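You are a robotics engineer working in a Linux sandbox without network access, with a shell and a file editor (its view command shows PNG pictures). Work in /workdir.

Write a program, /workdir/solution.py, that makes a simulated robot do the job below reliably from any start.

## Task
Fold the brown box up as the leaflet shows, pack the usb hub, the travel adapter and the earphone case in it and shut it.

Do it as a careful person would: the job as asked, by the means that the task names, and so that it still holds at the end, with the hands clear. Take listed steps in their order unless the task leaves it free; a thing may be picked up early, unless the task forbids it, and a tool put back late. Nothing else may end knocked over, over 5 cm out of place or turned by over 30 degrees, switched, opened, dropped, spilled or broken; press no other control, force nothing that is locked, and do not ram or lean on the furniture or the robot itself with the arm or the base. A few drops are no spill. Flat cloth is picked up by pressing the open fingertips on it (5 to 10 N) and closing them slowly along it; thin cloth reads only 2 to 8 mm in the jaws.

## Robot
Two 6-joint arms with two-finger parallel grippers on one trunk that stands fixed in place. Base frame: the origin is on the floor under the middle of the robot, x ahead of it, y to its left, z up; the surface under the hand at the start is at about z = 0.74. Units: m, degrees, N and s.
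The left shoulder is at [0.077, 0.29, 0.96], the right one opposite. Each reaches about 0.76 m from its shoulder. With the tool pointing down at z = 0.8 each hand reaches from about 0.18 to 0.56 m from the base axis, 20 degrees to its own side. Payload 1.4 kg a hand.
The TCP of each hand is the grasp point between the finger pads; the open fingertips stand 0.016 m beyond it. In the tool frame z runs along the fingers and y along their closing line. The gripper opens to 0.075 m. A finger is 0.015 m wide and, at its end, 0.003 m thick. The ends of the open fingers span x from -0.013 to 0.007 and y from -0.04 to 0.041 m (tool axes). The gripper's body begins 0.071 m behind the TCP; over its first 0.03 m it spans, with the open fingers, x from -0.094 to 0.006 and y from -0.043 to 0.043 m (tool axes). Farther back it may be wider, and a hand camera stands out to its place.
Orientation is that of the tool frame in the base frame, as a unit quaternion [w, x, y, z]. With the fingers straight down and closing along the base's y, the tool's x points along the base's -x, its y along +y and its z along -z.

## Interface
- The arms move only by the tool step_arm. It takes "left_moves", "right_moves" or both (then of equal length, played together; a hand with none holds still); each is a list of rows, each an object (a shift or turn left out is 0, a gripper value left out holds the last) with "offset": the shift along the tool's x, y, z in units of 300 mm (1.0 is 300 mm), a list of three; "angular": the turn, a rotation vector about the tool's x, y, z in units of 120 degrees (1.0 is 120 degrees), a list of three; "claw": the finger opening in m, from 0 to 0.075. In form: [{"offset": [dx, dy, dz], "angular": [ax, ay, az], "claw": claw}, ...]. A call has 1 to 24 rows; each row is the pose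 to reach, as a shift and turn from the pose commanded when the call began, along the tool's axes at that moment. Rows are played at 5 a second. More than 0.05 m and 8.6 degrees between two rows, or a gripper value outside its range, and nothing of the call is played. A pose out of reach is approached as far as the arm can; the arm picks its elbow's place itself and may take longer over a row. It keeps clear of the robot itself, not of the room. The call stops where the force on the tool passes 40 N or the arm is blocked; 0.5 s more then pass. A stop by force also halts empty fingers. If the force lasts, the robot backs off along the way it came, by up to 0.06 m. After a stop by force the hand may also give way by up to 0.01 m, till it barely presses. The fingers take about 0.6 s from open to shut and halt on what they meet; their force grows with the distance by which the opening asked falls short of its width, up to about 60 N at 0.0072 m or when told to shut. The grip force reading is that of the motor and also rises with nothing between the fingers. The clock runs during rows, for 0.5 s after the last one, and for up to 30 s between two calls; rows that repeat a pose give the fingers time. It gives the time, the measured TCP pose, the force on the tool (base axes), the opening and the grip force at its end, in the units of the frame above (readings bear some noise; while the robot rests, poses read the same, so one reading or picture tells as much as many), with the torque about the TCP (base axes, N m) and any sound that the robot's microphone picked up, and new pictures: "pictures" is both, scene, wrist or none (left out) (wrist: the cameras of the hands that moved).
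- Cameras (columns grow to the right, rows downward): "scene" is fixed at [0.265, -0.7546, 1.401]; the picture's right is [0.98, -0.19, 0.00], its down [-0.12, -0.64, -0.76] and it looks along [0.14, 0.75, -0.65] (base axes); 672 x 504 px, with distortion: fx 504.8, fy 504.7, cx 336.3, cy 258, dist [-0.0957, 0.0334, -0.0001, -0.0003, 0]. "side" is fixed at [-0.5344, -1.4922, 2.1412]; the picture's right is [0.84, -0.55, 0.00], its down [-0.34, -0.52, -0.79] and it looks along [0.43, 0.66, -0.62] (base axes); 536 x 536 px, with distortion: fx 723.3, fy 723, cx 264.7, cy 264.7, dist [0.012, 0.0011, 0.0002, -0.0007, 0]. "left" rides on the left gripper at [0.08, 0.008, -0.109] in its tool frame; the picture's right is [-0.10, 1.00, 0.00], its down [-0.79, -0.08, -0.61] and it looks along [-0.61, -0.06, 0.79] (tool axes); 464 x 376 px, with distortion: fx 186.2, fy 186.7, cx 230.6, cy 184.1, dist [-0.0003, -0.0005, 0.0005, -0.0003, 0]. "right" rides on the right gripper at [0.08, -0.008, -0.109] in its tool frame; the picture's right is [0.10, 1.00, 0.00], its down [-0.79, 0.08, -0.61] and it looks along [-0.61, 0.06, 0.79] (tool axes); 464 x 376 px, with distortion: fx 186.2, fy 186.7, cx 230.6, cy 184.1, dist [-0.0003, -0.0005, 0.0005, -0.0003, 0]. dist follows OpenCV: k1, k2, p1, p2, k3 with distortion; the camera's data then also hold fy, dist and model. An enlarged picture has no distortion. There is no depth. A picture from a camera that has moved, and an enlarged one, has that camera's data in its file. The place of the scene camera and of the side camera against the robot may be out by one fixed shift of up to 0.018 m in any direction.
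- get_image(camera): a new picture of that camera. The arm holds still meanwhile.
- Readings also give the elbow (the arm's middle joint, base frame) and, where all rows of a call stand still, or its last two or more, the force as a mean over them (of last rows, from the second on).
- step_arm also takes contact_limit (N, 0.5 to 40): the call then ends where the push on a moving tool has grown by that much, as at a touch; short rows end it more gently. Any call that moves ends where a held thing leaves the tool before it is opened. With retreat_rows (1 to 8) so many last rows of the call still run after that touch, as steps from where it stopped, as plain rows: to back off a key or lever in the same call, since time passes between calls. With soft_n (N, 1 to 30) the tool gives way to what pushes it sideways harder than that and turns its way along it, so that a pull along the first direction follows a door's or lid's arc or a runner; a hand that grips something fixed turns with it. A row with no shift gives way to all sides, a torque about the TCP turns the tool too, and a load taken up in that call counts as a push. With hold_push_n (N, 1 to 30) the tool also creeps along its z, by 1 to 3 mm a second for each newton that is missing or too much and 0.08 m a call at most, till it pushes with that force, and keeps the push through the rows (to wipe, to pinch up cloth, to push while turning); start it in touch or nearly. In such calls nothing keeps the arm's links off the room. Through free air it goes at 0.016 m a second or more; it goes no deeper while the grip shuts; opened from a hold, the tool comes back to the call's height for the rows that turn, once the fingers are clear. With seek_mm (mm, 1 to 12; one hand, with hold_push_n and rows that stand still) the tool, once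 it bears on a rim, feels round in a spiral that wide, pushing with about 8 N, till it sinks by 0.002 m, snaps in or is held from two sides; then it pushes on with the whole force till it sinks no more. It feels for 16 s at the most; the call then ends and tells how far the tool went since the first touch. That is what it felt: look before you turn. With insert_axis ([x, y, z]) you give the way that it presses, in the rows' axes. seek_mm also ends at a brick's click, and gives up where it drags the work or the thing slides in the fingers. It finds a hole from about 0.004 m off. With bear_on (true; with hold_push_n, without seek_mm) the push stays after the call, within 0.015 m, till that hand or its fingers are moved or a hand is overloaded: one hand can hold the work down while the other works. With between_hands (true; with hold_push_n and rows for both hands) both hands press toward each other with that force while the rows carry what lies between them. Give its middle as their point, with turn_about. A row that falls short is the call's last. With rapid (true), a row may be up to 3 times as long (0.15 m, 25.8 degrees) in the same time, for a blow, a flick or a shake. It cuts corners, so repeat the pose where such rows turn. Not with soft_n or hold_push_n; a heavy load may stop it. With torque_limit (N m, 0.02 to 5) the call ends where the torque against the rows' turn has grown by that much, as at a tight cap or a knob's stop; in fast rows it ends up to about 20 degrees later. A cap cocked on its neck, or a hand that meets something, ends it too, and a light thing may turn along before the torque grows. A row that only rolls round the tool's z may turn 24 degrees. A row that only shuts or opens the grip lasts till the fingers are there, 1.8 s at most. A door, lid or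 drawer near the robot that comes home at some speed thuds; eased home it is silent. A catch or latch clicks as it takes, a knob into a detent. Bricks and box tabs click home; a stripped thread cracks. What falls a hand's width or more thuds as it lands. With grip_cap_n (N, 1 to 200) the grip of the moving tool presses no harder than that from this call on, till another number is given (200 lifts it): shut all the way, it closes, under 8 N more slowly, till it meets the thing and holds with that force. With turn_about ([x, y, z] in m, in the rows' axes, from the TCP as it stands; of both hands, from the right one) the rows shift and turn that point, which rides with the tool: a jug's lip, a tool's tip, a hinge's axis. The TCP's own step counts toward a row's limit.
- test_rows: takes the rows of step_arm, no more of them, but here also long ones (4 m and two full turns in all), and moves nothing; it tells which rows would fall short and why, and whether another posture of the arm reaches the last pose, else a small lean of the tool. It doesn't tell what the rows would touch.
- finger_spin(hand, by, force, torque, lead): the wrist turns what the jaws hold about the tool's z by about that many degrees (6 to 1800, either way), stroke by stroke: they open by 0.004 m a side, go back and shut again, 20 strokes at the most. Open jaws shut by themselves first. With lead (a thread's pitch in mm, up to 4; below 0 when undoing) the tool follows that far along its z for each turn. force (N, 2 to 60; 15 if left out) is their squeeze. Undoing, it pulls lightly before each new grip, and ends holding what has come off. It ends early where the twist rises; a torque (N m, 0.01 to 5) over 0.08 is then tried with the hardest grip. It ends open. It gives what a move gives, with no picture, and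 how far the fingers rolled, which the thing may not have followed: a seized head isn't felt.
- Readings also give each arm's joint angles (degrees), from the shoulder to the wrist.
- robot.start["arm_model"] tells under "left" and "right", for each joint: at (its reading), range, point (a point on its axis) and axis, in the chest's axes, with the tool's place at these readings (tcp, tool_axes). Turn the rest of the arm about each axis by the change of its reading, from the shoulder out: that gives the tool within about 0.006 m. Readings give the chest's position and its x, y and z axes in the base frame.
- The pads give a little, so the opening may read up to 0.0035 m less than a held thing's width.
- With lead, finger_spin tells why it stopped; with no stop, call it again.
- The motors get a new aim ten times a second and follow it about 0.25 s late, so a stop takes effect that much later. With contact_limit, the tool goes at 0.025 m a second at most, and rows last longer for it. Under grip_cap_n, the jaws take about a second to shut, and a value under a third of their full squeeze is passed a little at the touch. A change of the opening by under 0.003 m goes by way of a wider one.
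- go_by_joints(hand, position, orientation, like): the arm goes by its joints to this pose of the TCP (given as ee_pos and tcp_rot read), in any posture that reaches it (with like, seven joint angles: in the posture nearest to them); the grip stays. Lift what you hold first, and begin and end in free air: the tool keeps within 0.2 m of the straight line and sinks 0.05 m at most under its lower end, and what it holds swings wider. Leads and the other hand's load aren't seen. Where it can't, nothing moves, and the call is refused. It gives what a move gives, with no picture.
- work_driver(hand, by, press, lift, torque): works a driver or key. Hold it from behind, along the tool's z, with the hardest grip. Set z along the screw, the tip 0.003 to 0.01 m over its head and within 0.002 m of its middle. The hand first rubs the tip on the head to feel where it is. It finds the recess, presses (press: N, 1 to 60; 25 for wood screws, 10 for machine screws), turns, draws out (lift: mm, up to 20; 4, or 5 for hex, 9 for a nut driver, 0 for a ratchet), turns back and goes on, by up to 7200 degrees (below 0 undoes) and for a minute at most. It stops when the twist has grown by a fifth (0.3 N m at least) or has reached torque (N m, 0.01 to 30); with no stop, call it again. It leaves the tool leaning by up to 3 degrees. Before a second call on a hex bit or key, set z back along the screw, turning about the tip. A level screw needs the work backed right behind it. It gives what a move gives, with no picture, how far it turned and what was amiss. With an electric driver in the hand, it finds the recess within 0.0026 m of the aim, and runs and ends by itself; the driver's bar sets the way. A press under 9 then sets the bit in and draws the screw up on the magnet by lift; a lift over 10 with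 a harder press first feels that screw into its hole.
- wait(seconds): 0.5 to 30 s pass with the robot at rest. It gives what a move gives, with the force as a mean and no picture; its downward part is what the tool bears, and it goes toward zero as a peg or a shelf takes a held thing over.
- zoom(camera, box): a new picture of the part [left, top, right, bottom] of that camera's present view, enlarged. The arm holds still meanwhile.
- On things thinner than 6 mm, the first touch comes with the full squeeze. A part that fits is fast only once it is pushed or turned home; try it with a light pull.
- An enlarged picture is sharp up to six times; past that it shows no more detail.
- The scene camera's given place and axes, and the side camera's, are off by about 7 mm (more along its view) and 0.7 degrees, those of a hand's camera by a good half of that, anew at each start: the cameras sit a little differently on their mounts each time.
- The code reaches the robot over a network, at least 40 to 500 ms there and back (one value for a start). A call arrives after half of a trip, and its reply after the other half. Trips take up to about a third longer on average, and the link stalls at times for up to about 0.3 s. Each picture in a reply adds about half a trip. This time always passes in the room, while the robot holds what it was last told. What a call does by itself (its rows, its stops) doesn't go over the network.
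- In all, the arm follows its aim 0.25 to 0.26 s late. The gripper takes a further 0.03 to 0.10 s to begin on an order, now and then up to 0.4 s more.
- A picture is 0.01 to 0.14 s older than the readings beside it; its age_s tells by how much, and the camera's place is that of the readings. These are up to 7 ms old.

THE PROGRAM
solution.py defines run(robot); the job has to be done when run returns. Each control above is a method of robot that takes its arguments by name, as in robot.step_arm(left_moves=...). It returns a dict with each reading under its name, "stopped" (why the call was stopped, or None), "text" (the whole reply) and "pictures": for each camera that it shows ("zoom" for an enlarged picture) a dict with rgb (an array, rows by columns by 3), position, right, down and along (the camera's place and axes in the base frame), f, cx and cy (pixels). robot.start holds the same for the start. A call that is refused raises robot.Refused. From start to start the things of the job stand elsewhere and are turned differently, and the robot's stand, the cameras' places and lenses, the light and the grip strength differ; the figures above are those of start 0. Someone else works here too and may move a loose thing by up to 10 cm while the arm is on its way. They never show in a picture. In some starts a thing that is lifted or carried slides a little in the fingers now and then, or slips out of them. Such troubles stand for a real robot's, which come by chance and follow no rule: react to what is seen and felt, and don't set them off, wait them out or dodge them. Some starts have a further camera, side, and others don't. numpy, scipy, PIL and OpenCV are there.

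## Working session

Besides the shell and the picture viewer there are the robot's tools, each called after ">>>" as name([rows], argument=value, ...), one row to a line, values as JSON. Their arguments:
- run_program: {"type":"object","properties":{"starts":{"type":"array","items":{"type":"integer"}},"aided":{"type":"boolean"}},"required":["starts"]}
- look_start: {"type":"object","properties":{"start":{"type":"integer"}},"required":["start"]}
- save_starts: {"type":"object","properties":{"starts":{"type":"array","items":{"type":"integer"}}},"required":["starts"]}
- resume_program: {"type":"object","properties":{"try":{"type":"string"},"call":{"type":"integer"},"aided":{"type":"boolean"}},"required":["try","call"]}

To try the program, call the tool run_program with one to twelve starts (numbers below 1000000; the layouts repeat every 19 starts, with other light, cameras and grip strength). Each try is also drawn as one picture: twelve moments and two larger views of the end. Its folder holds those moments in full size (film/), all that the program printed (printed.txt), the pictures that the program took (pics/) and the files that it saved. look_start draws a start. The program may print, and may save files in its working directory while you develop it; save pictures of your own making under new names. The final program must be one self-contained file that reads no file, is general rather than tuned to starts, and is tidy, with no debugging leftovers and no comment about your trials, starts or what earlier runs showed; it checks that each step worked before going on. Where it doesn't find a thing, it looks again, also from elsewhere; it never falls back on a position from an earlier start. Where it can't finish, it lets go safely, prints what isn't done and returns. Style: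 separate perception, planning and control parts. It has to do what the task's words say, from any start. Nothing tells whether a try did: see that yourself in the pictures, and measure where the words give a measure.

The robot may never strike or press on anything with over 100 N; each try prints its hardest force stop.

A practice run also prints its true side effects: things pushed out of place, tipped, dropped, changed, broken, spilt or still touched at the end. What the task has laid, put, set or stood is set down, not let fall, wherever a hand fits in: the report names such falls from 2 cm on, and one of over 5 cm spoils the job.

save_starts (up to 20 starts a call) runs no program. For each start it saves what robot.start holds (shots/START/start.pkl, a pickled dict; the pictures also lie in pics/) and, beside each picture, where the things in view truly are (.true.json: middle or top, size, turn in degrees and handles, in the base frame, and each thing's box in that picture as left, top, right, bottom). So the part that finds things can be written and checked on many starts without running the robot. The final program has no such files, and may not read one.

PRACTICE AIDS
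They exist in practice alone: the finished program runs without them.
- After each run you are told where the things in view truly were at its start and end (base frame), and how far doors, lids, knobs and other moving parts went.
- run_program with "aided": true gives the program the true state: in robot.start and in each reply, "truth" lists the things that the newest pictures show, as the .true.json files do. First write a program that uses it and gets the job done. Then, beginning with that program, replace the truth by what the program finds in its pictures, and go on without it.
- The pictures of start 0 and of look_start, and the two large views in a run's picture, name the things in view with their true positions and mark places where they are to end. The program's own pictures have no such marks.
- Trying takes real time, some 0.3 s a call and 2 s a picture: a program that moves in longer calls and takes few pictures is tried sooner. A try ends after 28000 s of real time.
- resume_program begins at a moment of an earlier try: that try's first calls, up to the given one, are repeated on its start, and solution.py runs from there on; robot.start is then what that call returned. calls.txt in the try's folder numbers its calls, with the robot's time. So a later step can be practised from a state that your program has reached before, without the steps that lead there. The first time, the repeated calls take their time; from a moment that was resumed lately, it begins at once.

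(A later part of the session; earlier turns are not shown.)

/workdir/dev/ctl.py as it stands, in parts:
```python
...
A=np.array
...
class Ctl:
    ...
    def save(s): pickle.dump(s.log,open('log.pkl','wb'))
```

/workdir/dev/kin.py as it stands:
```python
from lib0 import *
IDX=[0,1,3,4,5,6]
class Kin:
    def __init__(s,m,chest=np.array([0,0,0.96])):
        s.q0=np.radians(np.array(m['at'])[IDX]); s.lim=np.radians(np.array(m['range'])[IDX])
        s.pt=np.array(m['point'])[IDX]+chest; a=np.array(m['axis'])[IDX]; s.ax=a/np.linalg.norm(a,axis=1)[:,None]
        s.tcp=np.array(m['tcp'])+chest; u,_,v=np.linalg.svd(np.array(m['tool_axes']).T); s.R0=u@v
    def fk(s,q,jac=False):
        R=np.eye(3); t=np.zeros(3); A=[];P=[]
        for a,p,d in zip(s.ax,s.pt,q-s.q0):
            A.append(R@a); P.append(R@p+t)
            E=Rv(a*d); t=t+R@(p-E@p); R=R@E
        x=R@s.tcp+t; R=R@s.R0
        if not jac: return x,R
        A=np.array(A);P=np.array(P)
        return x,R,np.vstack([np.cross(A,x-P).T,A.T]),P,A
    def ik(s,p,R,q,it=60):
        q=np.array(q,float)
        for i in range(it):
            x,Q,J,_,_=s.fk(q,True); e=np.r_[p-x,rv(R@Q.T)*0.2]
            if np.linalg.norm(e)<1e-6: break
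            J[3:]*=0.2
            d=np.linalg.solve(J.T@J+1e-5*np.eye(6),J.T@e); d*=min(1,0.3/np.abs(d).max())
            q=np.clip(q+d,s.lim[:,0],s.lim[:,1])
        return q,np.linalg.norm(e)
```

>>> run_program(starts=[0,4], aided=true)

```text
start 0: the program ran to its end; ended at 155 s after 43 calls; force stops 0; side effects: none; picture: runs/007_start0/film.png
truly, at the start (base frame, m): brown box middle [0.357, -0.037, 0.741], turned 174.0 degrees; usb hub middle [0.577, 0.141, 0.749], turned -31.0 degrees; brown box inside top [0.357, -0.039, 0.743], turned 174.0 degrees; travel adapter middle [0.551, -0.027, 0.754], turned 99.0 degrees; earphone case middle [0.551, -0.166, 0.752], turned 84.0 degrees; brown box right front ear middle [0.262, 0.085, 0.741], turned to -0.0 degrees (shut 90.0, open 0.0); brown box back wall middle [0.346, -0.149, 0.741], turned to -0.0 degrees (shut 90.0, open 0.0); brown box inner wall middle [0.374, 0.131, 0.741], turned to -0.0 degrees (shut 90.0, open 0.0); brown box wall top middle [0.371, 0.103, 0.741], turned to -0.0 degrees (shut 90.0, open 0.0); brown box right back ear middle [0.239, -0.138, 0.741], turned to 0.0 degrees (shut 90.0, open 0.0); brown box front wall middle [0.368, 0.074, 0.741], turned to -0.0 degrees (shut 90.0, open 0.0); brown box lid middle [0.335, -0.256, 0.741], turned to 0.0 degrees (shut 90.0, open 0.0); brown box right lid wing middle [0.238, -0.249, 0.741], turned to 0.0 degrees (shut 90.0, open 0.0); brown box right side middle [0.25, -0.027, 0.741], turned to -0.0 degrees (shut 90.0, open 0.0); brown box left back ear middle [0.452, -0.159, 0.741], turned to 0.0 degrees (shut 90.0, open 0.0); brown box left lid wing middle [0.431, -0.269, 0.741], turned to 0.0 degrees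 (shut 90.0, open 0.0)
truly, at the end (base frame, m): brown box middle [0.357, -0.037, 0.741], turned 174.0 degrees; usb hub middle [0.577, 0.141, 0.749], turned -31.0 degrees; brown box inside top [0.357, -0.039, 0.743], turned 174.0 degrees; travel adapter middle [0.551, -0.027, 0.754], turned 99.0 degrees; earphone case middle [0.551, -0.166, 0.752], turned 84.0 degrees; brown box lid flap middle [0.325, -0.357, 0.741], turned to 0.0 degrees (shut 90.0, open 0.0); brown box lid middle [0.335, -0.256, 0.741], turned to 0.0 degrees (shut 90.0, open 0.0); lattice grid middle [0.412, -0.545, 0.749], turned 0.0 degrees; brown box left lid wing middle [0.431, -0.269, 0.741], turned to 0.0 degrees (shut 90.0, open 0.0); brown box right lid wing middle [0.238, -0.249, 0.741], turned to 0.0 degrees (shut 90.0, open 0.0); door lever middle [0.089, 0.514, 1.021], turned to -0.0 degrees (shut 0.0, open 40.0); brown box inner wall middle [0.374, 0.131, 0.741], turned to -0.0 degrees (shut 90.0, open 0.0); brown box wall top middle [0.371, 0.103, 0.741], turned to -0.0 degrees (shut 90.0, open 0.0); brown box back wall middle [0.346, -0.149, 0.741], turned to -0.0 degrees (shut 90.0, open 0.0); brown box right front ear middle [0.262, 0.085, 0.741], turned to -0.0 degrees (shut 90.0, open 0.0); brown box front wall middle [0.368, 0.074, 0.741], turned to -0.0 degrees (shut 90.0, open 0.0)
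truly, parts that move: brown box right front ear turns from 90 (shut) to 0 (open) degrees: -0 at the start, -0 to -0 on the way, -0 at the end; brown box back wall turns from 90 (shut) to 0 (open) degrees: -0 at the start, -0 to -0 on the way, -0 at the end; brown box inner wall turns from 90 (shut) to 0 (open) degrees: -0 at the start, -0 to -0 on the way, -0 at the end; brown box wall top turns from 90 (shut) to 0 (open) degrees: -0 at the start, -0 to -0 on the way, -0 at the end; brown box right back ear turns from 90 (shut) to 0 (open) degrees: 0 at the start, 0 to 0 on the way, 0 at the end; brown box front wall turns from 90 (shut) to 0 (open) degrees: -0 at the start, -0 to -0 on the way, -0 at the end; brown box lid turns from 90 (shut) to 0 (open) degrees: 0 at the start, 0 to 0 on the way, 0 at the end; brown box right lid wing turns from 90 (shut) to 0 (open) degrees: 0 at the start, 0 to 0 on the way, 0 at the end
46 -0.0399  0.8253] err mm [-1.6  1.9 -6.2] q [-0.1  0.6  0.3 -0.2 -0.1 -0. ] F [2.0, -1.7, 0.0] w 0.0
 left t 64.2 p [0.378 0.098 0.867] err mm [ 1.4  1.6 -2.1] q [-0.3  0.4 -0.1 -0.1  0.  -0.3] F [0.4, -0.2, -1.2] w 0.075
 left t 67.0 p [0.3861 0.0186 0.8179] err mm [-1.2 -1.6  0.7] q [ 0.3 -0.2  0.2 -0.2  0.   0.1] F [-1.3, 2.4, 0.6] w 0.075
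 left t 69.5 p [0.3615 0.0861 0.8359] err mm [0.5 0.1 1.3] q [-0.1 -0.2 -0.   0.   0.   0.2] F [-2.0, 2.7, 0.8] w 0.075
 right t 81.3 p [ 0.4146 -0.1731  0.8339] err mm [-2.2  0.4 -0.7] q [ 0.2 -0.1  0.2  0.1  0.1  0.2] F [0.9, 0.4, 0.7] w 0.0
 right t 84.2 p [ 0.2765 -0.1621  0.8308] err mm [-0.8 -0.5  1.2] q [-0.  -0.5  0.1  0.3 -0.1 -0.3] F [1.9, 1.2, -0.5] w 0.0745
 right t 87.9 p [ 0.3635 -0.0788  0.8511] err mm [-1.6  1.2 -1.6] q [ 0.2 -0.3  0.7 -0.8 -0.1  0. ] F [-0.9, -1.7, 0.0] w 0.0745
 right t 94.5 p [0.2994 0.0165 0.8734] err mm [1.  0.6 1.7] q [-0.  -0.3 -0.  -0.1 -0.   0.1] F [-2.1, -2.8, -0.5] w 0.0745
 right t 97.0 p [ 0.3141 -0.1331  0.8092] err mm [-1.4 -1.1 -3.1] q [-0.1  0.6  0.1 -0.  -0.   0.2] F [2.4, 0.9, -0.4] w 0.0
 right t 101.3 p [ 0.378  -0.1581  0.8284] err mm [-1.2 -1.   0.7] q [-0.  -0.4  0.   0.6  0.1 -0.2] F [2.9, 0.7, -1.3] w 0.075
 right t 106.2 p [ 0.4197 -0.2144  0.88  ] err mm [1.2 1.4 1.1] q [ 0.1 -0.4  0.3 -0.5 -0.1  0.3] F [-3.4, -0.6, 0.4] w 0.075
 right t 110.1 p [ 0.3189 -0.0551  0.8106] err mm [-1.3 -0.1 -2.5] q [ 0.1  0.5 -0.1  0.1 -0.   0.1] F [2.5, 1.9, -0.8] w 0.075
 right t 113.8 p [ 0.2737 -0.1274  0.823 ] err mm [-1.3 -1.6  0.5] q [-0.  -0.5  0.2  0.5  0.2 -0.1] F [1.5, 0.6, -0.3] w 0.0
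 right t 118.9 p [ 0.4286 -0.0568  0.8669] err mm [ 1.4 -1.3  2.2] q [-0.1 -0.3 -0.1  0.   0.3  0. ] F [-3.2, 0.1, 0.4] w 0.0748
 right t 123.0 p [ 0.2868 -0.2515  0.8708] err mm [ 0.7 -0.1  0.5] q [-0.1  0.1 -0.1  0.  -0.2 -0.2] F [1.9, -0.2, -0.6] w 0.0748
 right t 127.3 p [ 0.3825 -0.2737  0.8175] err mm [ 1.2 -1.4 -0.9] q [-0.2  0.   0.  -0.4  0.1 -0. ] F [-2.0, 1.2, 0.8] w 0.0748
 right t 131.8 p [ 0.3614 -0.1032  0.8108] err mm [-2.4 -0.  -2.8] q [ 0.1  0.3  0.3 -0.1 -0.1  0.1] F [1.9, 0.9, -0.2] w 0.0
 right t 135.7 p [ 0.3733 -0.0792  0.8251] err mm [0.2 1.9 1. ] q [ 0.1 -0.2 -0.2  0.  -0.3 -0. ] F [-0.9, -1.3, 0.8] w 0.075
 right t 143.9 p [ 0.3757 -0.0066  0.8368] err mm [-1.  -1.8 -2.2] q [-0.1  0.2  0.   0.4 -0.  -0.2] F [1.6, 2.0, -0.9] w 0.075
 right t 148.8 p [ 0.4207 -0.1561  0.8798] err mm [1.9 0.6 1.8] q [-0.   0.1 -0.7  0.3  0.1 -0. ] F [-2.0, -1.3, -0.4] w 0.075

start 4: the program ran to its end; ended at 183 s after 46 calls; force stops 0; side effects: none; picture: runs/007_start4/film.png
truly, at the start (base frame, m): brown box middle [0.392, 0.022, 0.741], turned -174.0 degrees; usb hub middle [0.598, 0.122, 0.749], turned 83.0 degrees; brown box inside top [0.392, 0.02, 0.743], turned -174.0 degrees; travel adapter middle [0.613, -0.211, 0.754], turned 64.0 degrees; earphone case middle [0.594, -0.066, 0.752], turned -91.0 degrees; brown box right back ear middle [0.298, -0.101, 0.741], turned to 0.0 degrees (shut 90.0, open 0.0); brown box right lid wing middle [0.32, -0.21, 0.741], turned to 0.0 degrees (shut 90.0, open 0.0); brown box right front ear middle [0.273, 0.122, 0.741], turned to -0.0 degrees (shut 90.0, open 0.0); brown box back wall middle [0.405, -0.09, 0.741], turned to -0.0 degrees (shut 90.0, open 0.0); brown box lid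 middle [0.416, -0.196, 0.741], turned to 0.0 degrees (shut 90.0, open 0.0); brown box right side middle [0.286, 0.01, 0.741], turned to -0.0 degrees (shut 90.0, open 0.0); brown box front wall middle [0.38, 0.133, 0.741], turned to -0.0 degrees (shut 90.0, open 0.0); brown box wall top middle [0.377, 0.162, 0.741], turned to -0.0 degrees (shut 90.0, open 0.0); brown box inner wall middle [0.373, 0.19, 0.741], turned to -0.0 degrees (shut 90.0, open 0.0); brown box lid flap middle [0.428, -0.298, 0.741], turned to 0.0 degrees (shut 90.0, open 0.0); brown box left lid wing middle [0.513, -0.189, 0.741], turned to 0.0 degrees (shut 90.0, open 0.0)
truly, at the end (base frame, m): brown box middle [0.392, 0.022, 0.741], turned -174.0 degrees; usb hub middle [0.598, 0.122, 0.749], turned 83.0 degrees; brown box inside top [0.392, 0.02, 0.743], turned -174.0 degrees; travel adapter middle [0.613, -0.211, 0.754], turned 64.0 degrees; earphone case middle [0.594, -0.066, 0.752], turned -91.0 degrees; lattice grid middle [0.412, -0.445, 0.749], turned 0.0 degrees; brown box lid flap middle [0.428, -0.298, 0.741], turned to 0.0 degrees (shut 90.0, open 0.0); brown box inner wall middle [0.373, 0.19, 0.741], turned to -0.0 degrees (shut 90.0, open 0.0); brown box wall top middle [0.377, 0.162, 0.741], turned to -0.0 degrees (shut 90.0, open 0.0); brown box right lid wing middle [0.32, -0.21, 0.741], turned to 0.0 degrees (shut 90.0, open 0.0); brown box front wall middle [0.38, 0.133, 0.741], turned to -0.0 degrees (shut 90.0, open 0.0); brown box right front ear middle [0.273, 0.122, 0.741], turned to -0.0 degrees (shut 90.0, open 0.0); brown box lid middle [0.416, -0.196, 0.741], turned to 0.0 degrees (shut 90.0, open 0.0); brown box left front ear middle [0.486, 0.145, 0.741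], turned to -0.0 degrees (shut 90.0, open 0.0); brown box left lid wing middle [0.513, -0.189, 0.741], turned to 0.0 degrees (shut 90.0, open 0.0); brown box right back ear middle [0.298, -0.101, 0.741], turned to 0.0 degrees (shut 90.0, open 0.0)
truly, parts that move: brown box right back ear turns from 90 (shut) to 0 (open) degrees: 0 at the start, 0 to 0 on the way, 0 at the end; brown box right lid wing turns from 90 (shut) to 0 (open) degrees: 0 at the start, 0 to 0 on the way, 0 at the end; brown box right front ear turns from 90 (shut) to 0 (open) degrees: -0 at the start, -0 to -0 on the way, -0 at the end; brown box back wall turns from 90 (shut) to 0 (open) degrees: -0 at the start, -0 to -0 on the way, -0 at the end; brown box lid turns from 90 (shut) to 0 (open) degrees: 0 at the start, 0 to 0 on the way, 0 at the end; brown box right side turns from 90 (shut) to 0 (open) degrees: -0 at the start, -0 to -0 on the way, -0 at the end; brown box front wall turns from 90 (shut) to 0 (open) degrees: -0 at the start, -0 to -0 on the way, -0 at the end; brown box wall top turns from 90 (shut) to 0 (open) degrees: -0 at the start, -0 to -0 on the way, -0 at the end
rr mm [ 2.8 -0.   1.5] q [-0.2 -0.3  0.1 -0.7 -0.1  0.2] F [-2.7, 1.6, -0.2] w 0.0
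 left t 71.1 p [0.4698 0.0346 0.8253] err mm [-0.7  0.8 -6.2] q [-0.1  0.8  0.  -0.3 -0.1  0.1] F [2.2, -1.1, -0.6] w 0.075
 left t 75.7 p [ 0.4491 -0.0169  0.8369] err mm [ 29.4 -20.   -4.2] q [ 0.1 -0.9  1.5 -9.6  0.3 -0. ] F [-3.4, 2.9, -1.4] w 0.075
 left t 80.7 p [0.3836 0.1588 0.8654] err mm [ 0.1  2.2 -3.7] q [-0.2  0.2  0.6 -0.7  0.3 -0.1] F [2.7, -1.4, -0.4] w 0.075
 right t 90.5 p [ 0.3313 -0.1771  0.8322] err mm [-0.7 -2.7 -1.5] q [-0.1 -0.1  0.6 -0.5  0.5 -0.2] F [-0.6, -0.2, 1.6] w 0.0
 right t 96.0 p [ 0.424  -0.0746  0.816 ] err mm [-2.4  0.2 -1.2] q [ 0.1 -0.2  0.8 -0.6 -0.3 -0.1] F [-2.5, -1.1, 1.2] w 0.075
 right t 98.8 p [0.3839 0.007  0.8352] err mm [-0.8  0.3  0.6] q [ 0.1 -0.  -0.2  0.4  0.1  0.2] F [-2.1, -1.7, -0.1] w 0.075
 right t 106.7 p [ 0.4796 -0.1019  0.8316] err mm [ 0.8 -2.8 -3. ] q [-0.3  0.3  0.3 -0.5  0.2  0. ] F [2.5, 1.5, 0.0] w 0.075
 right t 110.2 p [ 0.3386 -0.1152  0.8294] err mm [-1.4  1.2 -0.2] q [ 0.2 -0.   0.1  0.  -0.2  0.1] F [2.3, 1.1, -1.0] w 0.0
 right t 115.0 p [ 0.4077 -0.0193  0.8547] err mm [-1.2 -0.9  2. ] q [ 0.1 -0.8  1.  -0.4  0.3  0.2] F [-2.1, -3.3, -1.7] w 0.075
 right t 122.2 p [ 0.3689 -0.0795  0.8118] err mm [-2.3  0.1 -0.5] q [-0.   0.2  0.1  0.3 -0.4  0.1] F [-0.1, -0.7, 0.8] w 0.075
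 right t 127.4 p [ 0.4379 -0.0911  0.8274] err mm [-0.8 -0.2 -0.3] q [-0.  -0.   0.1  0.1 -0.1  0.1] F [1.7, 1.2, -1.0] w 0.075
 right t 131.4 p [ 0.3585 -0.0038  0.8134] err mm [-1.3 -0.5  0.3] q [ 0.2  0.  -0.1  0.4  0.3  0. ] F [-2.2, -2.9, -1.6] w 0.0
 right t 135.2 p [ 0.3326 -0.169   0.855 ] err mm [-1.9 -0.7 -1. ] q [-0.1  0.3  0.   0.3 -0.4 -0.2] F [1.5, 1.5, -0.2] w 0.0748
 right t 138.2 p [0.2987 0.0535 0.8573] err mm [-3.2  1.9  3.1] q [ 0.4 -0.3 -0.2  0.5 -0.1  0.2] F [0.4, 0.2, -0.9] w 0.0748
 right t 143.4 p [ 0.3185 -0.1812  0.868 ] err mm [-0.4 -0.5  3. ] q [ 0.3 -0.8  0.2  0.1  0.6  0.5] F [1.0, 1.8, -0.8] w 0.0748
 right t 152.6 p [ 0.331  -0.0825  0.8216] err mm [ 0.7 -0.6 -0.9] q [-0.1  0.2 -0.  -0.1  0.1 -0. ] F [-1.9, -0.9, 1.2] w 0.0
 right t 162.1 p [ 0.3191 -0.1858  0.8243] err mm [-2.3 -1.7 -2. ] q [0.1 0.3 0.2 0.2 0.3 0.2] F [-0.5, -2.3, 0.0] w 0.075
 right t 170.4 p [ 0.3307 -0.1284  0.8189] err mm [ 2.2 -1.   0.4] q [-0.2 -0.1  0.1 -0.5  0.3 -0.1] F [1.2, 1.6, -1.1] w 0.075
 right t 173.6 p [ 0.3658 -0.204   0.8678] err mm [-1.4 -1.5 -2.5] q [-0.4  0.4  0.3 -0.  -0.4 -0. ] F [-2.2, 0.9, -1.0] w 0.075
```

```bash
cd /workdir/dev; grep -h "MSG\|STOP\|IK" ../runs/007*/printed.txt | cut -c1-300; cat > vis.py <<'EOF'
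from ctl import *
import cv2
HALF=[(0,192.3),(27.3,192.3),(29,195.2),(60,195.2),(61.5,192.3),(75.3,192.3),(78.5,138),(82.3,137.6),(82.3,88),(84.3,88),(84.3,142.2),(120,142.2),(129.7,122.4),(129.7,83.3),(131.5,83.3),(131.5,-83.3),(129.7,-83.3),(129.7,-120.5),(119.7,-140.6),(84,-140.6),(84,-83.3),(81,-83.3),(81,-137.4),(77.2,-137.4),(77.2,-143),(84.6,-144.6),(94.1,-150.7),(103.4,-160.9),(111.6,-174.4),(118.8,-189.8),(118.8,-275.6),(77.3,-290.7),(77.2,-298.6),(71.5,-299),(60,-340.8),(0,-340.8)]
OUT=A(HALF+[(-x,y) for x,y in HALF[::-1]][1:])/1000
def samples(step=0.004):
    P=[];N=[];E=[]
    for k,(a,b) in enumerate(zip(OUT[:-1],OUT[1:])):
        L=np.linalg.norm(b-a)
        if L<0.009: continue
        m=(a+b)/2
        if 0.08<abs(m[0])<0.086 and abs(a[0]-b[0])<0.001: continue
        d=(b-a)/L; n=max(1,int((L-0.004)/step))
        for i in range(n):
            P.append(a+d*(0.002+(L-0.004)*(i+.5)/n)); N.append([-d[1],d[0]]); E.append(k)
    P=A(P);N=A(N)
    return np.c_[P,np.full(len(P),0.003)],np.c_[N,np.zeros(len(N))],A(E)
SP,SN,SE=samples()
def cam_of(p): return A(p['position'],float),ortho(np.c_[p['right'],p['down'],p['along']])
def ortho(R):
    u,_,v=np.linalg.svd(R); return u@v
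def pix(p,c,R,P):
    Q=(P-c)@R; z=np.maximum(Q[...,2],1e-3); x=Q[...,0]/z; y=Q[...,1]/z
    if 'dist' in p:
        k1,k2,p1,p2,k3=p['dist']; r=np.minimum(x*x+y*y,3); g=1+k1*r+k2*r*r+k3*r**3
        x,y=x*g+2*p1*x*y+p2*(r+2*x*x),y*g+p1*(r+2*y*y)+2*p2*x*y
    return np.stack([p['cx']+p['f']*x,p['cy']+p.get('fy',p['f'])*y],-1)
def feats(rgb):
    f=cv2.GaussianBlur(rgb.astype(np.float32),(0,0),0.7)
    return f
def find_edges(f,uv,n,rad):
    t=np.arange(-rad-3,rad+3.01,0.5,dtype=np.float32)
    g=(uv[:,None]+n[:,None]*t[None,:,None]).astype(np.float32)
    h,w=f.shape[:2]; ok=(g[...,0]>0)&(g[...,0]<w-1)&(g[...,1]>0)&(g[...,1]<h-1)
    v=cv2.remap(f,g[...,0],g[...,1],cv2.INTER_LINEAR)
    s=v.sum(-1)+10; br=(v[...,0]-v[...,2])/s
    k=6
    ins=br[:,:-2*k]; out=br[:,2*k:]
    good=(ins>0.12)&(ins<0.36)&(out<0.02)&ok[:,:-2*k]&ok[:,2*k:]
    F=v[...,0]-0.85*v[...,2]
    gr=(F[:,k-2:-k-2]-F[:,k+2:-k+2])/s[:,:-2*k]
    sc=np.where(good,gr*(1-0.3*np.abs(t[k:-k])/rad),0); j=sc.argmax(1); i=np.arange(len(j))
    val=sc[i,j]>0.04
    W=F[i[:,None],j[:,None]+np.arange(2*k+1)]
    fr=np.clip((W-W[:,-2:].mean(1,keepdims=True))/(W[:,:2].mean(1,keepdims=True)-W[:,-2:].mean(1,keepdims=True)+1e-6),-0.2,1.2)
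    d=t[j]-0.25+fr.sum(1)*0.5
    return d,val
def fit_cam(p,c,R,B,rads=(30,20,12,6,3,2,2)):
    f=feats(p['rgb']); P=SP@B[1].T+B[0]; N=SN@B[1].T; T=np.cross([0,0,1],N)
    for rad in rads:
        uv=pix(p,c,R,P); t=pix(p,c,R,P+T*1e-3)-uv; t/=np.linalg.norm(t,axis=1)[:,None]+1e-9
        n=np.c_[-t[:,1],t[:,0]]; n*=np.sign(((pix(p,c,R,P+N*1e-3)-uv)*n).sum(1))[:,None]
        d,ok=find_edges(f,uv,n,rad); ok&=((P-c)@R[:,2])>0.03
        if ok.sum()<10: return None
        m=uv+n*d[:,None]
        for it in range(4):
            u=pix(p,c,R,P); r=((m-u)*n).sum(1)[ok]
            J=np.stack([((pix(p,c+e[:3],Rv(e[3:])@R,P)-u)*n).sum(1)[ok]/1e-5 for e in np.eye(6)*1e-5],1)
            w=1/(1+(r/max(0.4,rad/4))**2)
            H=J.T@(J*w[:,None]); x=np.linalg.solve(H+np.diag([1e4]*3+[1e2]*3)*rad,J.T@(w*r))
            c=c+x[:3]; R=Rv(x[3:])@R
    return dict(c=c,R=R,H=H,r=r,ok=ok,m=m,n=n)
def draw(p,c,R,B,fit=None,k=2):
    im=cv2.resize(np.clip((p['rgb']/255.)**0.7*255,0,255).astype(np.uint8),None,fx=k,fy=k,interpolation=cv2.INTER_CUBIC)
    for u in pix(p,c,R,SP@B[1].T+B[0]):
        if np.abs(u).max()<3000: cv2.circle(im,tuple(np.round((u+.5)*k-.5).astype(int)),1,(255,0,0),-1)
    if fit:
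        for u in fit['m'][fit['ok']]: cv2.circle(im,tuple(np.round((u+.5)*k-.5).astype(int)),1,(0,255,0),-1)
    return im
def boxof(r):
    t=[x for x in r['truth'] if x['name']=='brown box'][0]
    return A(t['centre'][:2]+[0.74]),Rz(t['yaw']-180)
EOF
cat > t.py <<'EOF'
from vis import *
np.set_printoptions(precision=1)
D={}
for run,B in (('007_start0',(A([0.357,-0.037,0.74]),Rz(-6))),('007_start4',(A([0.392,0.022,0.74]),Rz(6)))):
  log=pickle.load(open(f'../runs/{run}/log.pkl','rb')); ims=[]
  for t,c,r in log:
    for h,p in r['pictures'].items():
        c0,R0=cam_of(p); F=fit_cam(p,c0,R0,B)
        if F is None: print('fail'); continue
        x=A(r[h+'_ee_pos']); Q=q2R(r[h+'_tcp_rot']); dR=F['R']@R0.T
        xt=F['c']+dR@(x-c0)
        print(h,np.degrees(c[h][1]),'n',F['ok'].sum(),'rms %.2f'%np.median(np.abs(F['r'])),'dtcp',(xt-x)*1000,'dR',np.degrees(rv(dR)),'tool',np.degrees(Q.T@rv(dR)))
        ims.append(draw(p,F['c'],F['R'],B,F,1)); D.setdefault((run,h),[]).append((r,p,F,c))
Image.fromarray(np.vstack([np.hstack(ims[i:i+4]) for i in (0,4,16)])).save('../pics/a.png')
pickle.dump(D,open('cal.pkl','wb'))
EOF
python3 t.py
```

```text
left [ 40.6  41.3  89.6  56.9 118.7  24.2] n 106 rms 0.04 dtcp [-3.1  1.3  0.5] dR [ 0.5 -1.1 -0. ] tool [-0.8 -0.8 -0.3]
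left [27.7 53.3 63.3 60.7 59.7 33.2] n 166 rms 0.06 dtcp [-3.7  0.4 -0.4] dR [ 1.2 -0.7  0.1] tool [-1.1 -0.8 -0. ]
left [ 41.6  15.7 121.5  23.8 102.8  20.6] n 181 rms 0.05 dtcp [-3.6  3.8 -1.2] dR [ 0.6 -0.6  0.5] tool [-0.9 -0.3 -0.3]
left [ 32.1  13.8 131.3  24.9  65.  103.6] n 161 rms 0.05 dtcp [ 0.6 -1.2  0.4] dR [ 1.6 -0.6  0.2] tool [ 0.  -1.7 -0.1]
left [42.4 40.7 72.3 66.  91.7 92.9] n 158 rms 0.04 dtcp [-0.1 -1.7 -1. ] dR [ 1.2 -0.9  0.5] tool [-0.1 -1.5 -0.5]
left [ 46.2   9.8 120.4  47.9 115.7 103.3] n 107 rms 0.04 dtcp [ 0.5 -1.8 -1.1] dR [ 1.2 -0.8  0.4] tool [-0.  -1.5 -0.2]
left [ 25.4  40.6  87.9  45.5  61.3 108.9] n 136 rms 0.08 dtcp [-1.6 -3.   0.5] dR [ 1.9 -0.6  0.1] tool [ 0.4 -1.9 -0.1]
left [ 24.7  48.6  63.2  73.4  71.2 -35.5] n 213 rms 0.06 dtcp [-2.2  2.9  0.2] dR [ 0.6 -0.7  0.2] tool [-0.9  0.1 -0.1]
left [44.5 47.3 62.1 49.7 82.6 10.9] n 188 rms 0.05 dtcp [-4.2  6.7 -4.6] dR [ 0.8 -0.3  0.4] tool [-1.   0.2 -0.2]
left [ 41.1  32.2 100.7  15.5  79.5  32.5] n 157 rms 0.05 dtcp [-4.7  3.9 -4.4] dR [ 0.9 -0.5  0.2] tool [-1.  -0.3  0.3]
left [45.2 39.9 86.  67.9 95.2 32.8] n 186 rms 0.05 dtcp [-0.6  1.7 -0.1] dR [ 0.4 -1.4  0.2] tool [-0.7 -1.2 -0.5]
left [ 34.6  45.4  64.2  64.9  82.3 -25.7] n 205 rms 0.07 dtcp [-3.8  4.7 -0. ] dR [ 0.8 -0.5  0.2] tool [-0.9  0.5 -0.1]
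left [33.7 37.8 98.6 15.8 78.8 92.7] n 79 rms 0.05 dtcp [-3.6 -1.2 -1.8] dR [ 1.4 -0.2  0.4] tool [-0.5 -1.3  0.1]
left [30.3 28.  94.3 48.9 85.8  4.6] n 217 rms 0.05 dtcp [-5.2  1.5 -1. ] dR [ 0.6 -0.4  0.2] tool [-0.8 -0.1 -0.1]
left [ 48.1  39.4  90.9  36.8 103.1 -26.7] n 194 rms 0.07 dtcp [-1.6  7.7 -0.1] dR [ 0.4 -0.5  0.4] tool [-0.6  0.4 -0.2]
left [ 43.8  46.1  77.9  66.5 102.3 -25.4] n 200 rms 0.07 dtcp [-0.3  3.2  2.1] dR [ 0.3 -1.1 -0.2] tool [-1.1 -0.1 -0.1]
right [ 17.1  16.4 123.5  11.4  78.6 -22.4] n 155 rms 0.06 dtcp [-0.4 -2.9 -0.7] dR [-1.1  1.6 -3.3] tool [1.4 2.  2.9]
right [ 32.9  -3.8 145.5  19.7  77.9 -58.5] n 193 rms 0.05 dtcp [ 2.2 -6.2 -1.7] dR [-2.1  0.9 -2.9] tool [-0.1  2.6  2.7]
right [ 46.3  36.7  88.5  57.3 103.9 -42.4] n 107 rms 0.06 dtcp [ 2.3 -3.2  1.4] dR [-2.1 -2.1 -2.3] tool [1.6 2.4 2.3]
right [47.6 43.1 71.  75.6 91.7 72. ] n 263 rms 0.05 dtcp [10.1 -7.6 -2.3] dR [-2.8 -1.7 -2.2] tool [ 1.8 -2.3  2.7]
right [21.6 41.3 95.5 65.3 81.9 63. ] n 130 rms 0.06 dtcp [ 5.7 -4.8 -2.1] dR [-3.4 -0.1 -1.3] tool [ 1.8 -1.8  2.6]
right [ 10.7  11.  143.1  -8.5  74.8  61.2] n 105 rms 0.06 dtcp [ 2.1 -2.6 -4.5] dR [-0.5  2.1 -2.8] tool [ 2.1 -0.8  2.7]
right [ 11.2  47.1  64.9  81.   81.2 -16.7] n 215 rms 0.07 dtcp [3.4 0.1 2.1] dR [-2.4  0.7 -2.3] tool [1.4 1.1 2.9]
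right [ 42.3  29.8 105.3  39.9  98.8  46.2] n 123 rms 0.07 dtcp [ 6.  -7.4 -1.2] dR [-2.3 -0.5 -2.5] tool [ 2.6 -0.5  2.1]
right [ 27.5  -2.5 152.1  11.2  85.7 103.1] n 159 rms 0.08 dtcp [ 3.9 -8.  -5.3] dR [-1.8  0.7 -2.4] tool [ 0.9 -2.2  2. ]
right [ 19.3  50.8  66.8  77.8  64.4 107.2] n 123 rms 0.06 dtcp [ 1.9 -5.9 -4. ] dR [-3.1  0.9 -1.3] tool [ 0.1 -2.3  2.5]
right [ -5.1  -0.1 133.   51.3  81.3  87.5] n 139 rms 0.08 dtcp [ 1.8 -1.5 -2.5] dR [-1.2  2.  -2.2] tool [ 1.6 -1.2  2.5]
right [-9.5 44.2 91.4 61.7 65.3 16.2] n 158 rms 0.07 dtcp [ 3.9  2.3 -0.2] dR [-1.8  2.5 -1.4] tool [1.9 0.6 2.7]
right [ 28.4  36.4  95.5  51.6  67.7 -57.5] n 170 rms 0.07 dtcp [ 1.8 -5.2  0.1] dR [-3.1  1.1 -2.3] tool [-0.   2.4  3.2]
right [ 54.1  44.4  93.6  48.2 127.7 -43.4] n 116 rms 0.06 dtcp [ 4.4 -3.8  2.3] dR [-1.3 -2.1 -1.8] tool [0.9 2.3 1.7]
right [ 39.7  19.6 125.    5.6  95.9 108.6] n 140 rms 0.06 dtcp [ 3.3 -8.9 -5.8] dR [-1.7  0.5 -2.6] tool [ 0.9 -2.5  1.6]
right [ 31.3  43.4  72.3  70.8 117.3  18.6] n 122 rms 0.06 dtcp [6.  1.6 1.9] dR [-1.6 -1.1 -1.9] tool [1.9 0.2 2. ]
left [ 33.8  33.9 102.2  47.9 119.4  16.4] n 72 rms 0.04 dtcp [12.2  9.1  1.8] dR [ 4.3  4.1 -0.8] tool [-2.5  4.1  3.5]
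left [18.9 54.3 61.4 66.8 59.7 22.9] n 205 rms 0.07 dtcp [ 5.3  3.7 -4.8] dR [ 3.6  5.1 -0.8] tool [-3.8  4.3 -2.4]
left [ 33.2  10.9 127.9  20.6 100.   12.6] n 166 rms 0.06 dtcp [  8.6  12.1 -10.1] dR [4.1 4.7 0.1] tool [-2.1  5.8  1.3]
left [ 14.1  19.1 120.6  16.4  83.  112.1] n 86 rms 0.06 dtcp [  3.6   7.  -19.9] dR [ 3.2  5.9 -0.1] tool [-5.5 -3.9  0. ]
left [ 23.1  14.8 129.8  29.8  63.8  93.7] n 115 rms 0.04 dtcp [  9.7  13.  -14.4] dR [ 4.2  5.  -0.1] tool [-5.6 -2.2 -2.5]
left [33.4 38.  76.8 63.9 91.5 84. ] n 147 rms 0.05 dtcp [ 8.6 16.9 -7.3] dR [ 4.8  4.  -0.2] tool [-6.1 -1.1  0.4]
left [ 38.6   4.  127.2  43.4 115.2  94.9] n 101 rms 0.05 dtcp [11.6 19.2 -6.7] dR [ 5.   4.2 -0.2] tool [-5.6 -1.7  3.1]
left [15.1 41.9 85.3 52.4 60.7 97.3] n 130 rms 0.05 dtcp [  4.    5.8 -11.7] dR [ 3.6  5.3 -0.8] tool [-5.4 -2.8 -2.3]
left [ 16.2  44.3  70.9  72.8  72.2 -44.4] n 189 rms 0.06 dtcp [2.6 2.1 1.1] dR [ 2.9  5.2 -0.3] tool [ 2.9  4.9 -1.7]
left [35.  44.4 66.9 49.2 79.4  1.8] n 176 rms 0.07 dtcp [  3.7  12.6 -10.8] dR [4.7 4.4 0.1] tool [-1.4  6.3 -0.8]
left [ 30.9  31.  102.2  17.2  74.3  23.5] n 170 rms 0.06 dtcp [  6.2   9.  -16.5] dR [ 4.5  4.9 -0. ] tool [-3.6  5.5 -1.1]
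left [39.1 36.4 91.9 64.9 96.6 26.8] n 162 rms 0.07 dtcp [14.  13.5  2.6] dR [ 4.7  3.4 -0.7] tool [-3.9  4.2  1. ]
left [ 25.9  40.1  73.2  62.4  81.5 -34.5] n 171 rms 0.07 dtcp [ 0.4  5.3 -3.8] dR [ 4.1  5.1 -0.4] tool [ 2.4  6.1 -0.4]
left [22.6 37.1 99.4 18.2 73.8 82.5] n 88 rms 0.06 dtcp [  5.7   8.8 -20.7] dR [ 4.1  5.7 -0.1] tool [-6.9 -0.5 -1.2]
left [34.5 67.5 33.1 82.2 82.4 25.3] n 110 rms 0.08 dtcp [ -5.7  23.4 -18.6] dR [ 6.   5.9 -0.1] tool [-5.   6.8 -0.8]
left [ 21.8  24.  100.3  47.7  84.5  -3.9] n 236 rms 0.06 dtcp [ 3.2  4.3 -6.2] dR [ 3.4  5.3 -0.4] tool [-0.7  6.2 -0. ]
right [ 31.6  18.9 117.6  38.2 106.1  14.3] n 222 rms 0.06 dtcp [-10.2   7.9   3.6] dR [ 2.4 -3.1 -0.7] tool [-1.2 -3.3  1.8]
right [ 29.6  28.5 109.4  26.4  99.5 101.6] n 140 rms 0.07 dtcp [-9.3  9.7 11. ] dR [ 1.7 -3.2 -0.2] tool [-3.5  0.6  0.8]
right [ 33.3  34.3  98.4  37.4  77.2 104.7] n 160 rms 0.07 dtcp [-5.1  5.   9.9] dR [ 1.7 -2.8 -0.8] tool [-3.4  0.6  0. ]
right [ 24.3  31.9 100.2  18.   82.2 -16. ] n 141 rms 0.04 dtcp [-12.2   1.5   7.1] dR [ 2.1 -3.  -0.1] tool [ 0.5 -3.6 -0.1]
right [ 33.6  12.1 128.1  21.1  78.1 -57.8] n 186 rms 0.04 dtcp [-5.3 -0.7  8.1] dR [ 2.2 -2.6 -0.7] tool [ 2.9 -2.   0.1]
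right [ 47.6  55.4  55.2  72.2 103.8 -41.1] n 143 rms 0.05 dtcp [-9.5  3.1 -0.1] dR [ 3.  -2.3 -1. ] tool [ 1.9 -2.8  1.8]
right [25.2 56.3 67.3 78.  80.6 66.4] n 101 rms 0.06 dtcp [-3.3  8.8  0. ] dR [ 1.6 -3.7 -0.8] tool [-3.9 -1.5  0. ]
right [ 19.7  23.6 125.1  -4.7  79.9  68.6] n 102 rms 0.05 dtcp [-12.2   4.5  12.8] dR [ 1.  -3.2 -0.4] tool [-2.9 -1.5 -0.3]
right [43.8 42.4 83.9 48.9 98.9 47.8] n 191 rms 0.06 dtcp [-10.6   8.3   2.7] dR [ 2.5 -2.5 -1. ] tool [-2.5 -2.3  1.6]
right [25.  36.3 89.9 68.9 90.2  4.9] n 231 rms 0.06 dtcp [-6.5  7.5 -0.3] dR [ 1.8 -3.9 -0.9] tool [-0.6 -4.3  0.9]
right [48.8 35.  88.5 43.4 80.  27.8] n 166 rms 0.05 dtcp [-10.7   4.1   2.7] dR [ 2.1 -2.4 -0.7] tool [-1.  -3.1  0. ]
right [ 37.4  -2.3 137.4  25.3  99.6 -53.8] n 186 rms 0.06 dtcp [-10.3   4.5   7.8] dR [ 2.7 -2.4 -0.1] tool [ 2.4 -2.6  1. ]
right [ 30.3  11.5 136.5  12.6  86.6 105.7] n 163 rms 0.05 dtcp [-7.9  7.8 12.7] dR [ 1.7 -3.1 -0.3] tool [-3.4  0.8  0. ]
right [ 32.   13.  127.3  34.2  90.9 -59.4] n 178 rms 0.06 dtcp [-5.8  2.4  6.1] dR [ 2.7 -2.7 -0.9] tool [ 2.8 -2.5  1. ]
right [ 26.   10.8 134.1  18.4  91.6  73.7] n 170 rms 0.07 dtcp [-9.2  9.7 10.7] dR [ 1.8 -3.1 -0.1] tool [-3.4 -0.8  0.3]
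right [  5.1  16.1 114.1  52.4  80.7  97.8] n 139 rms 0.08 dtcp [-0.6  5.5  8.6] dR [ 0.7 -3.7 -0.6] tool [-3.7  0.9 -0. ]
```

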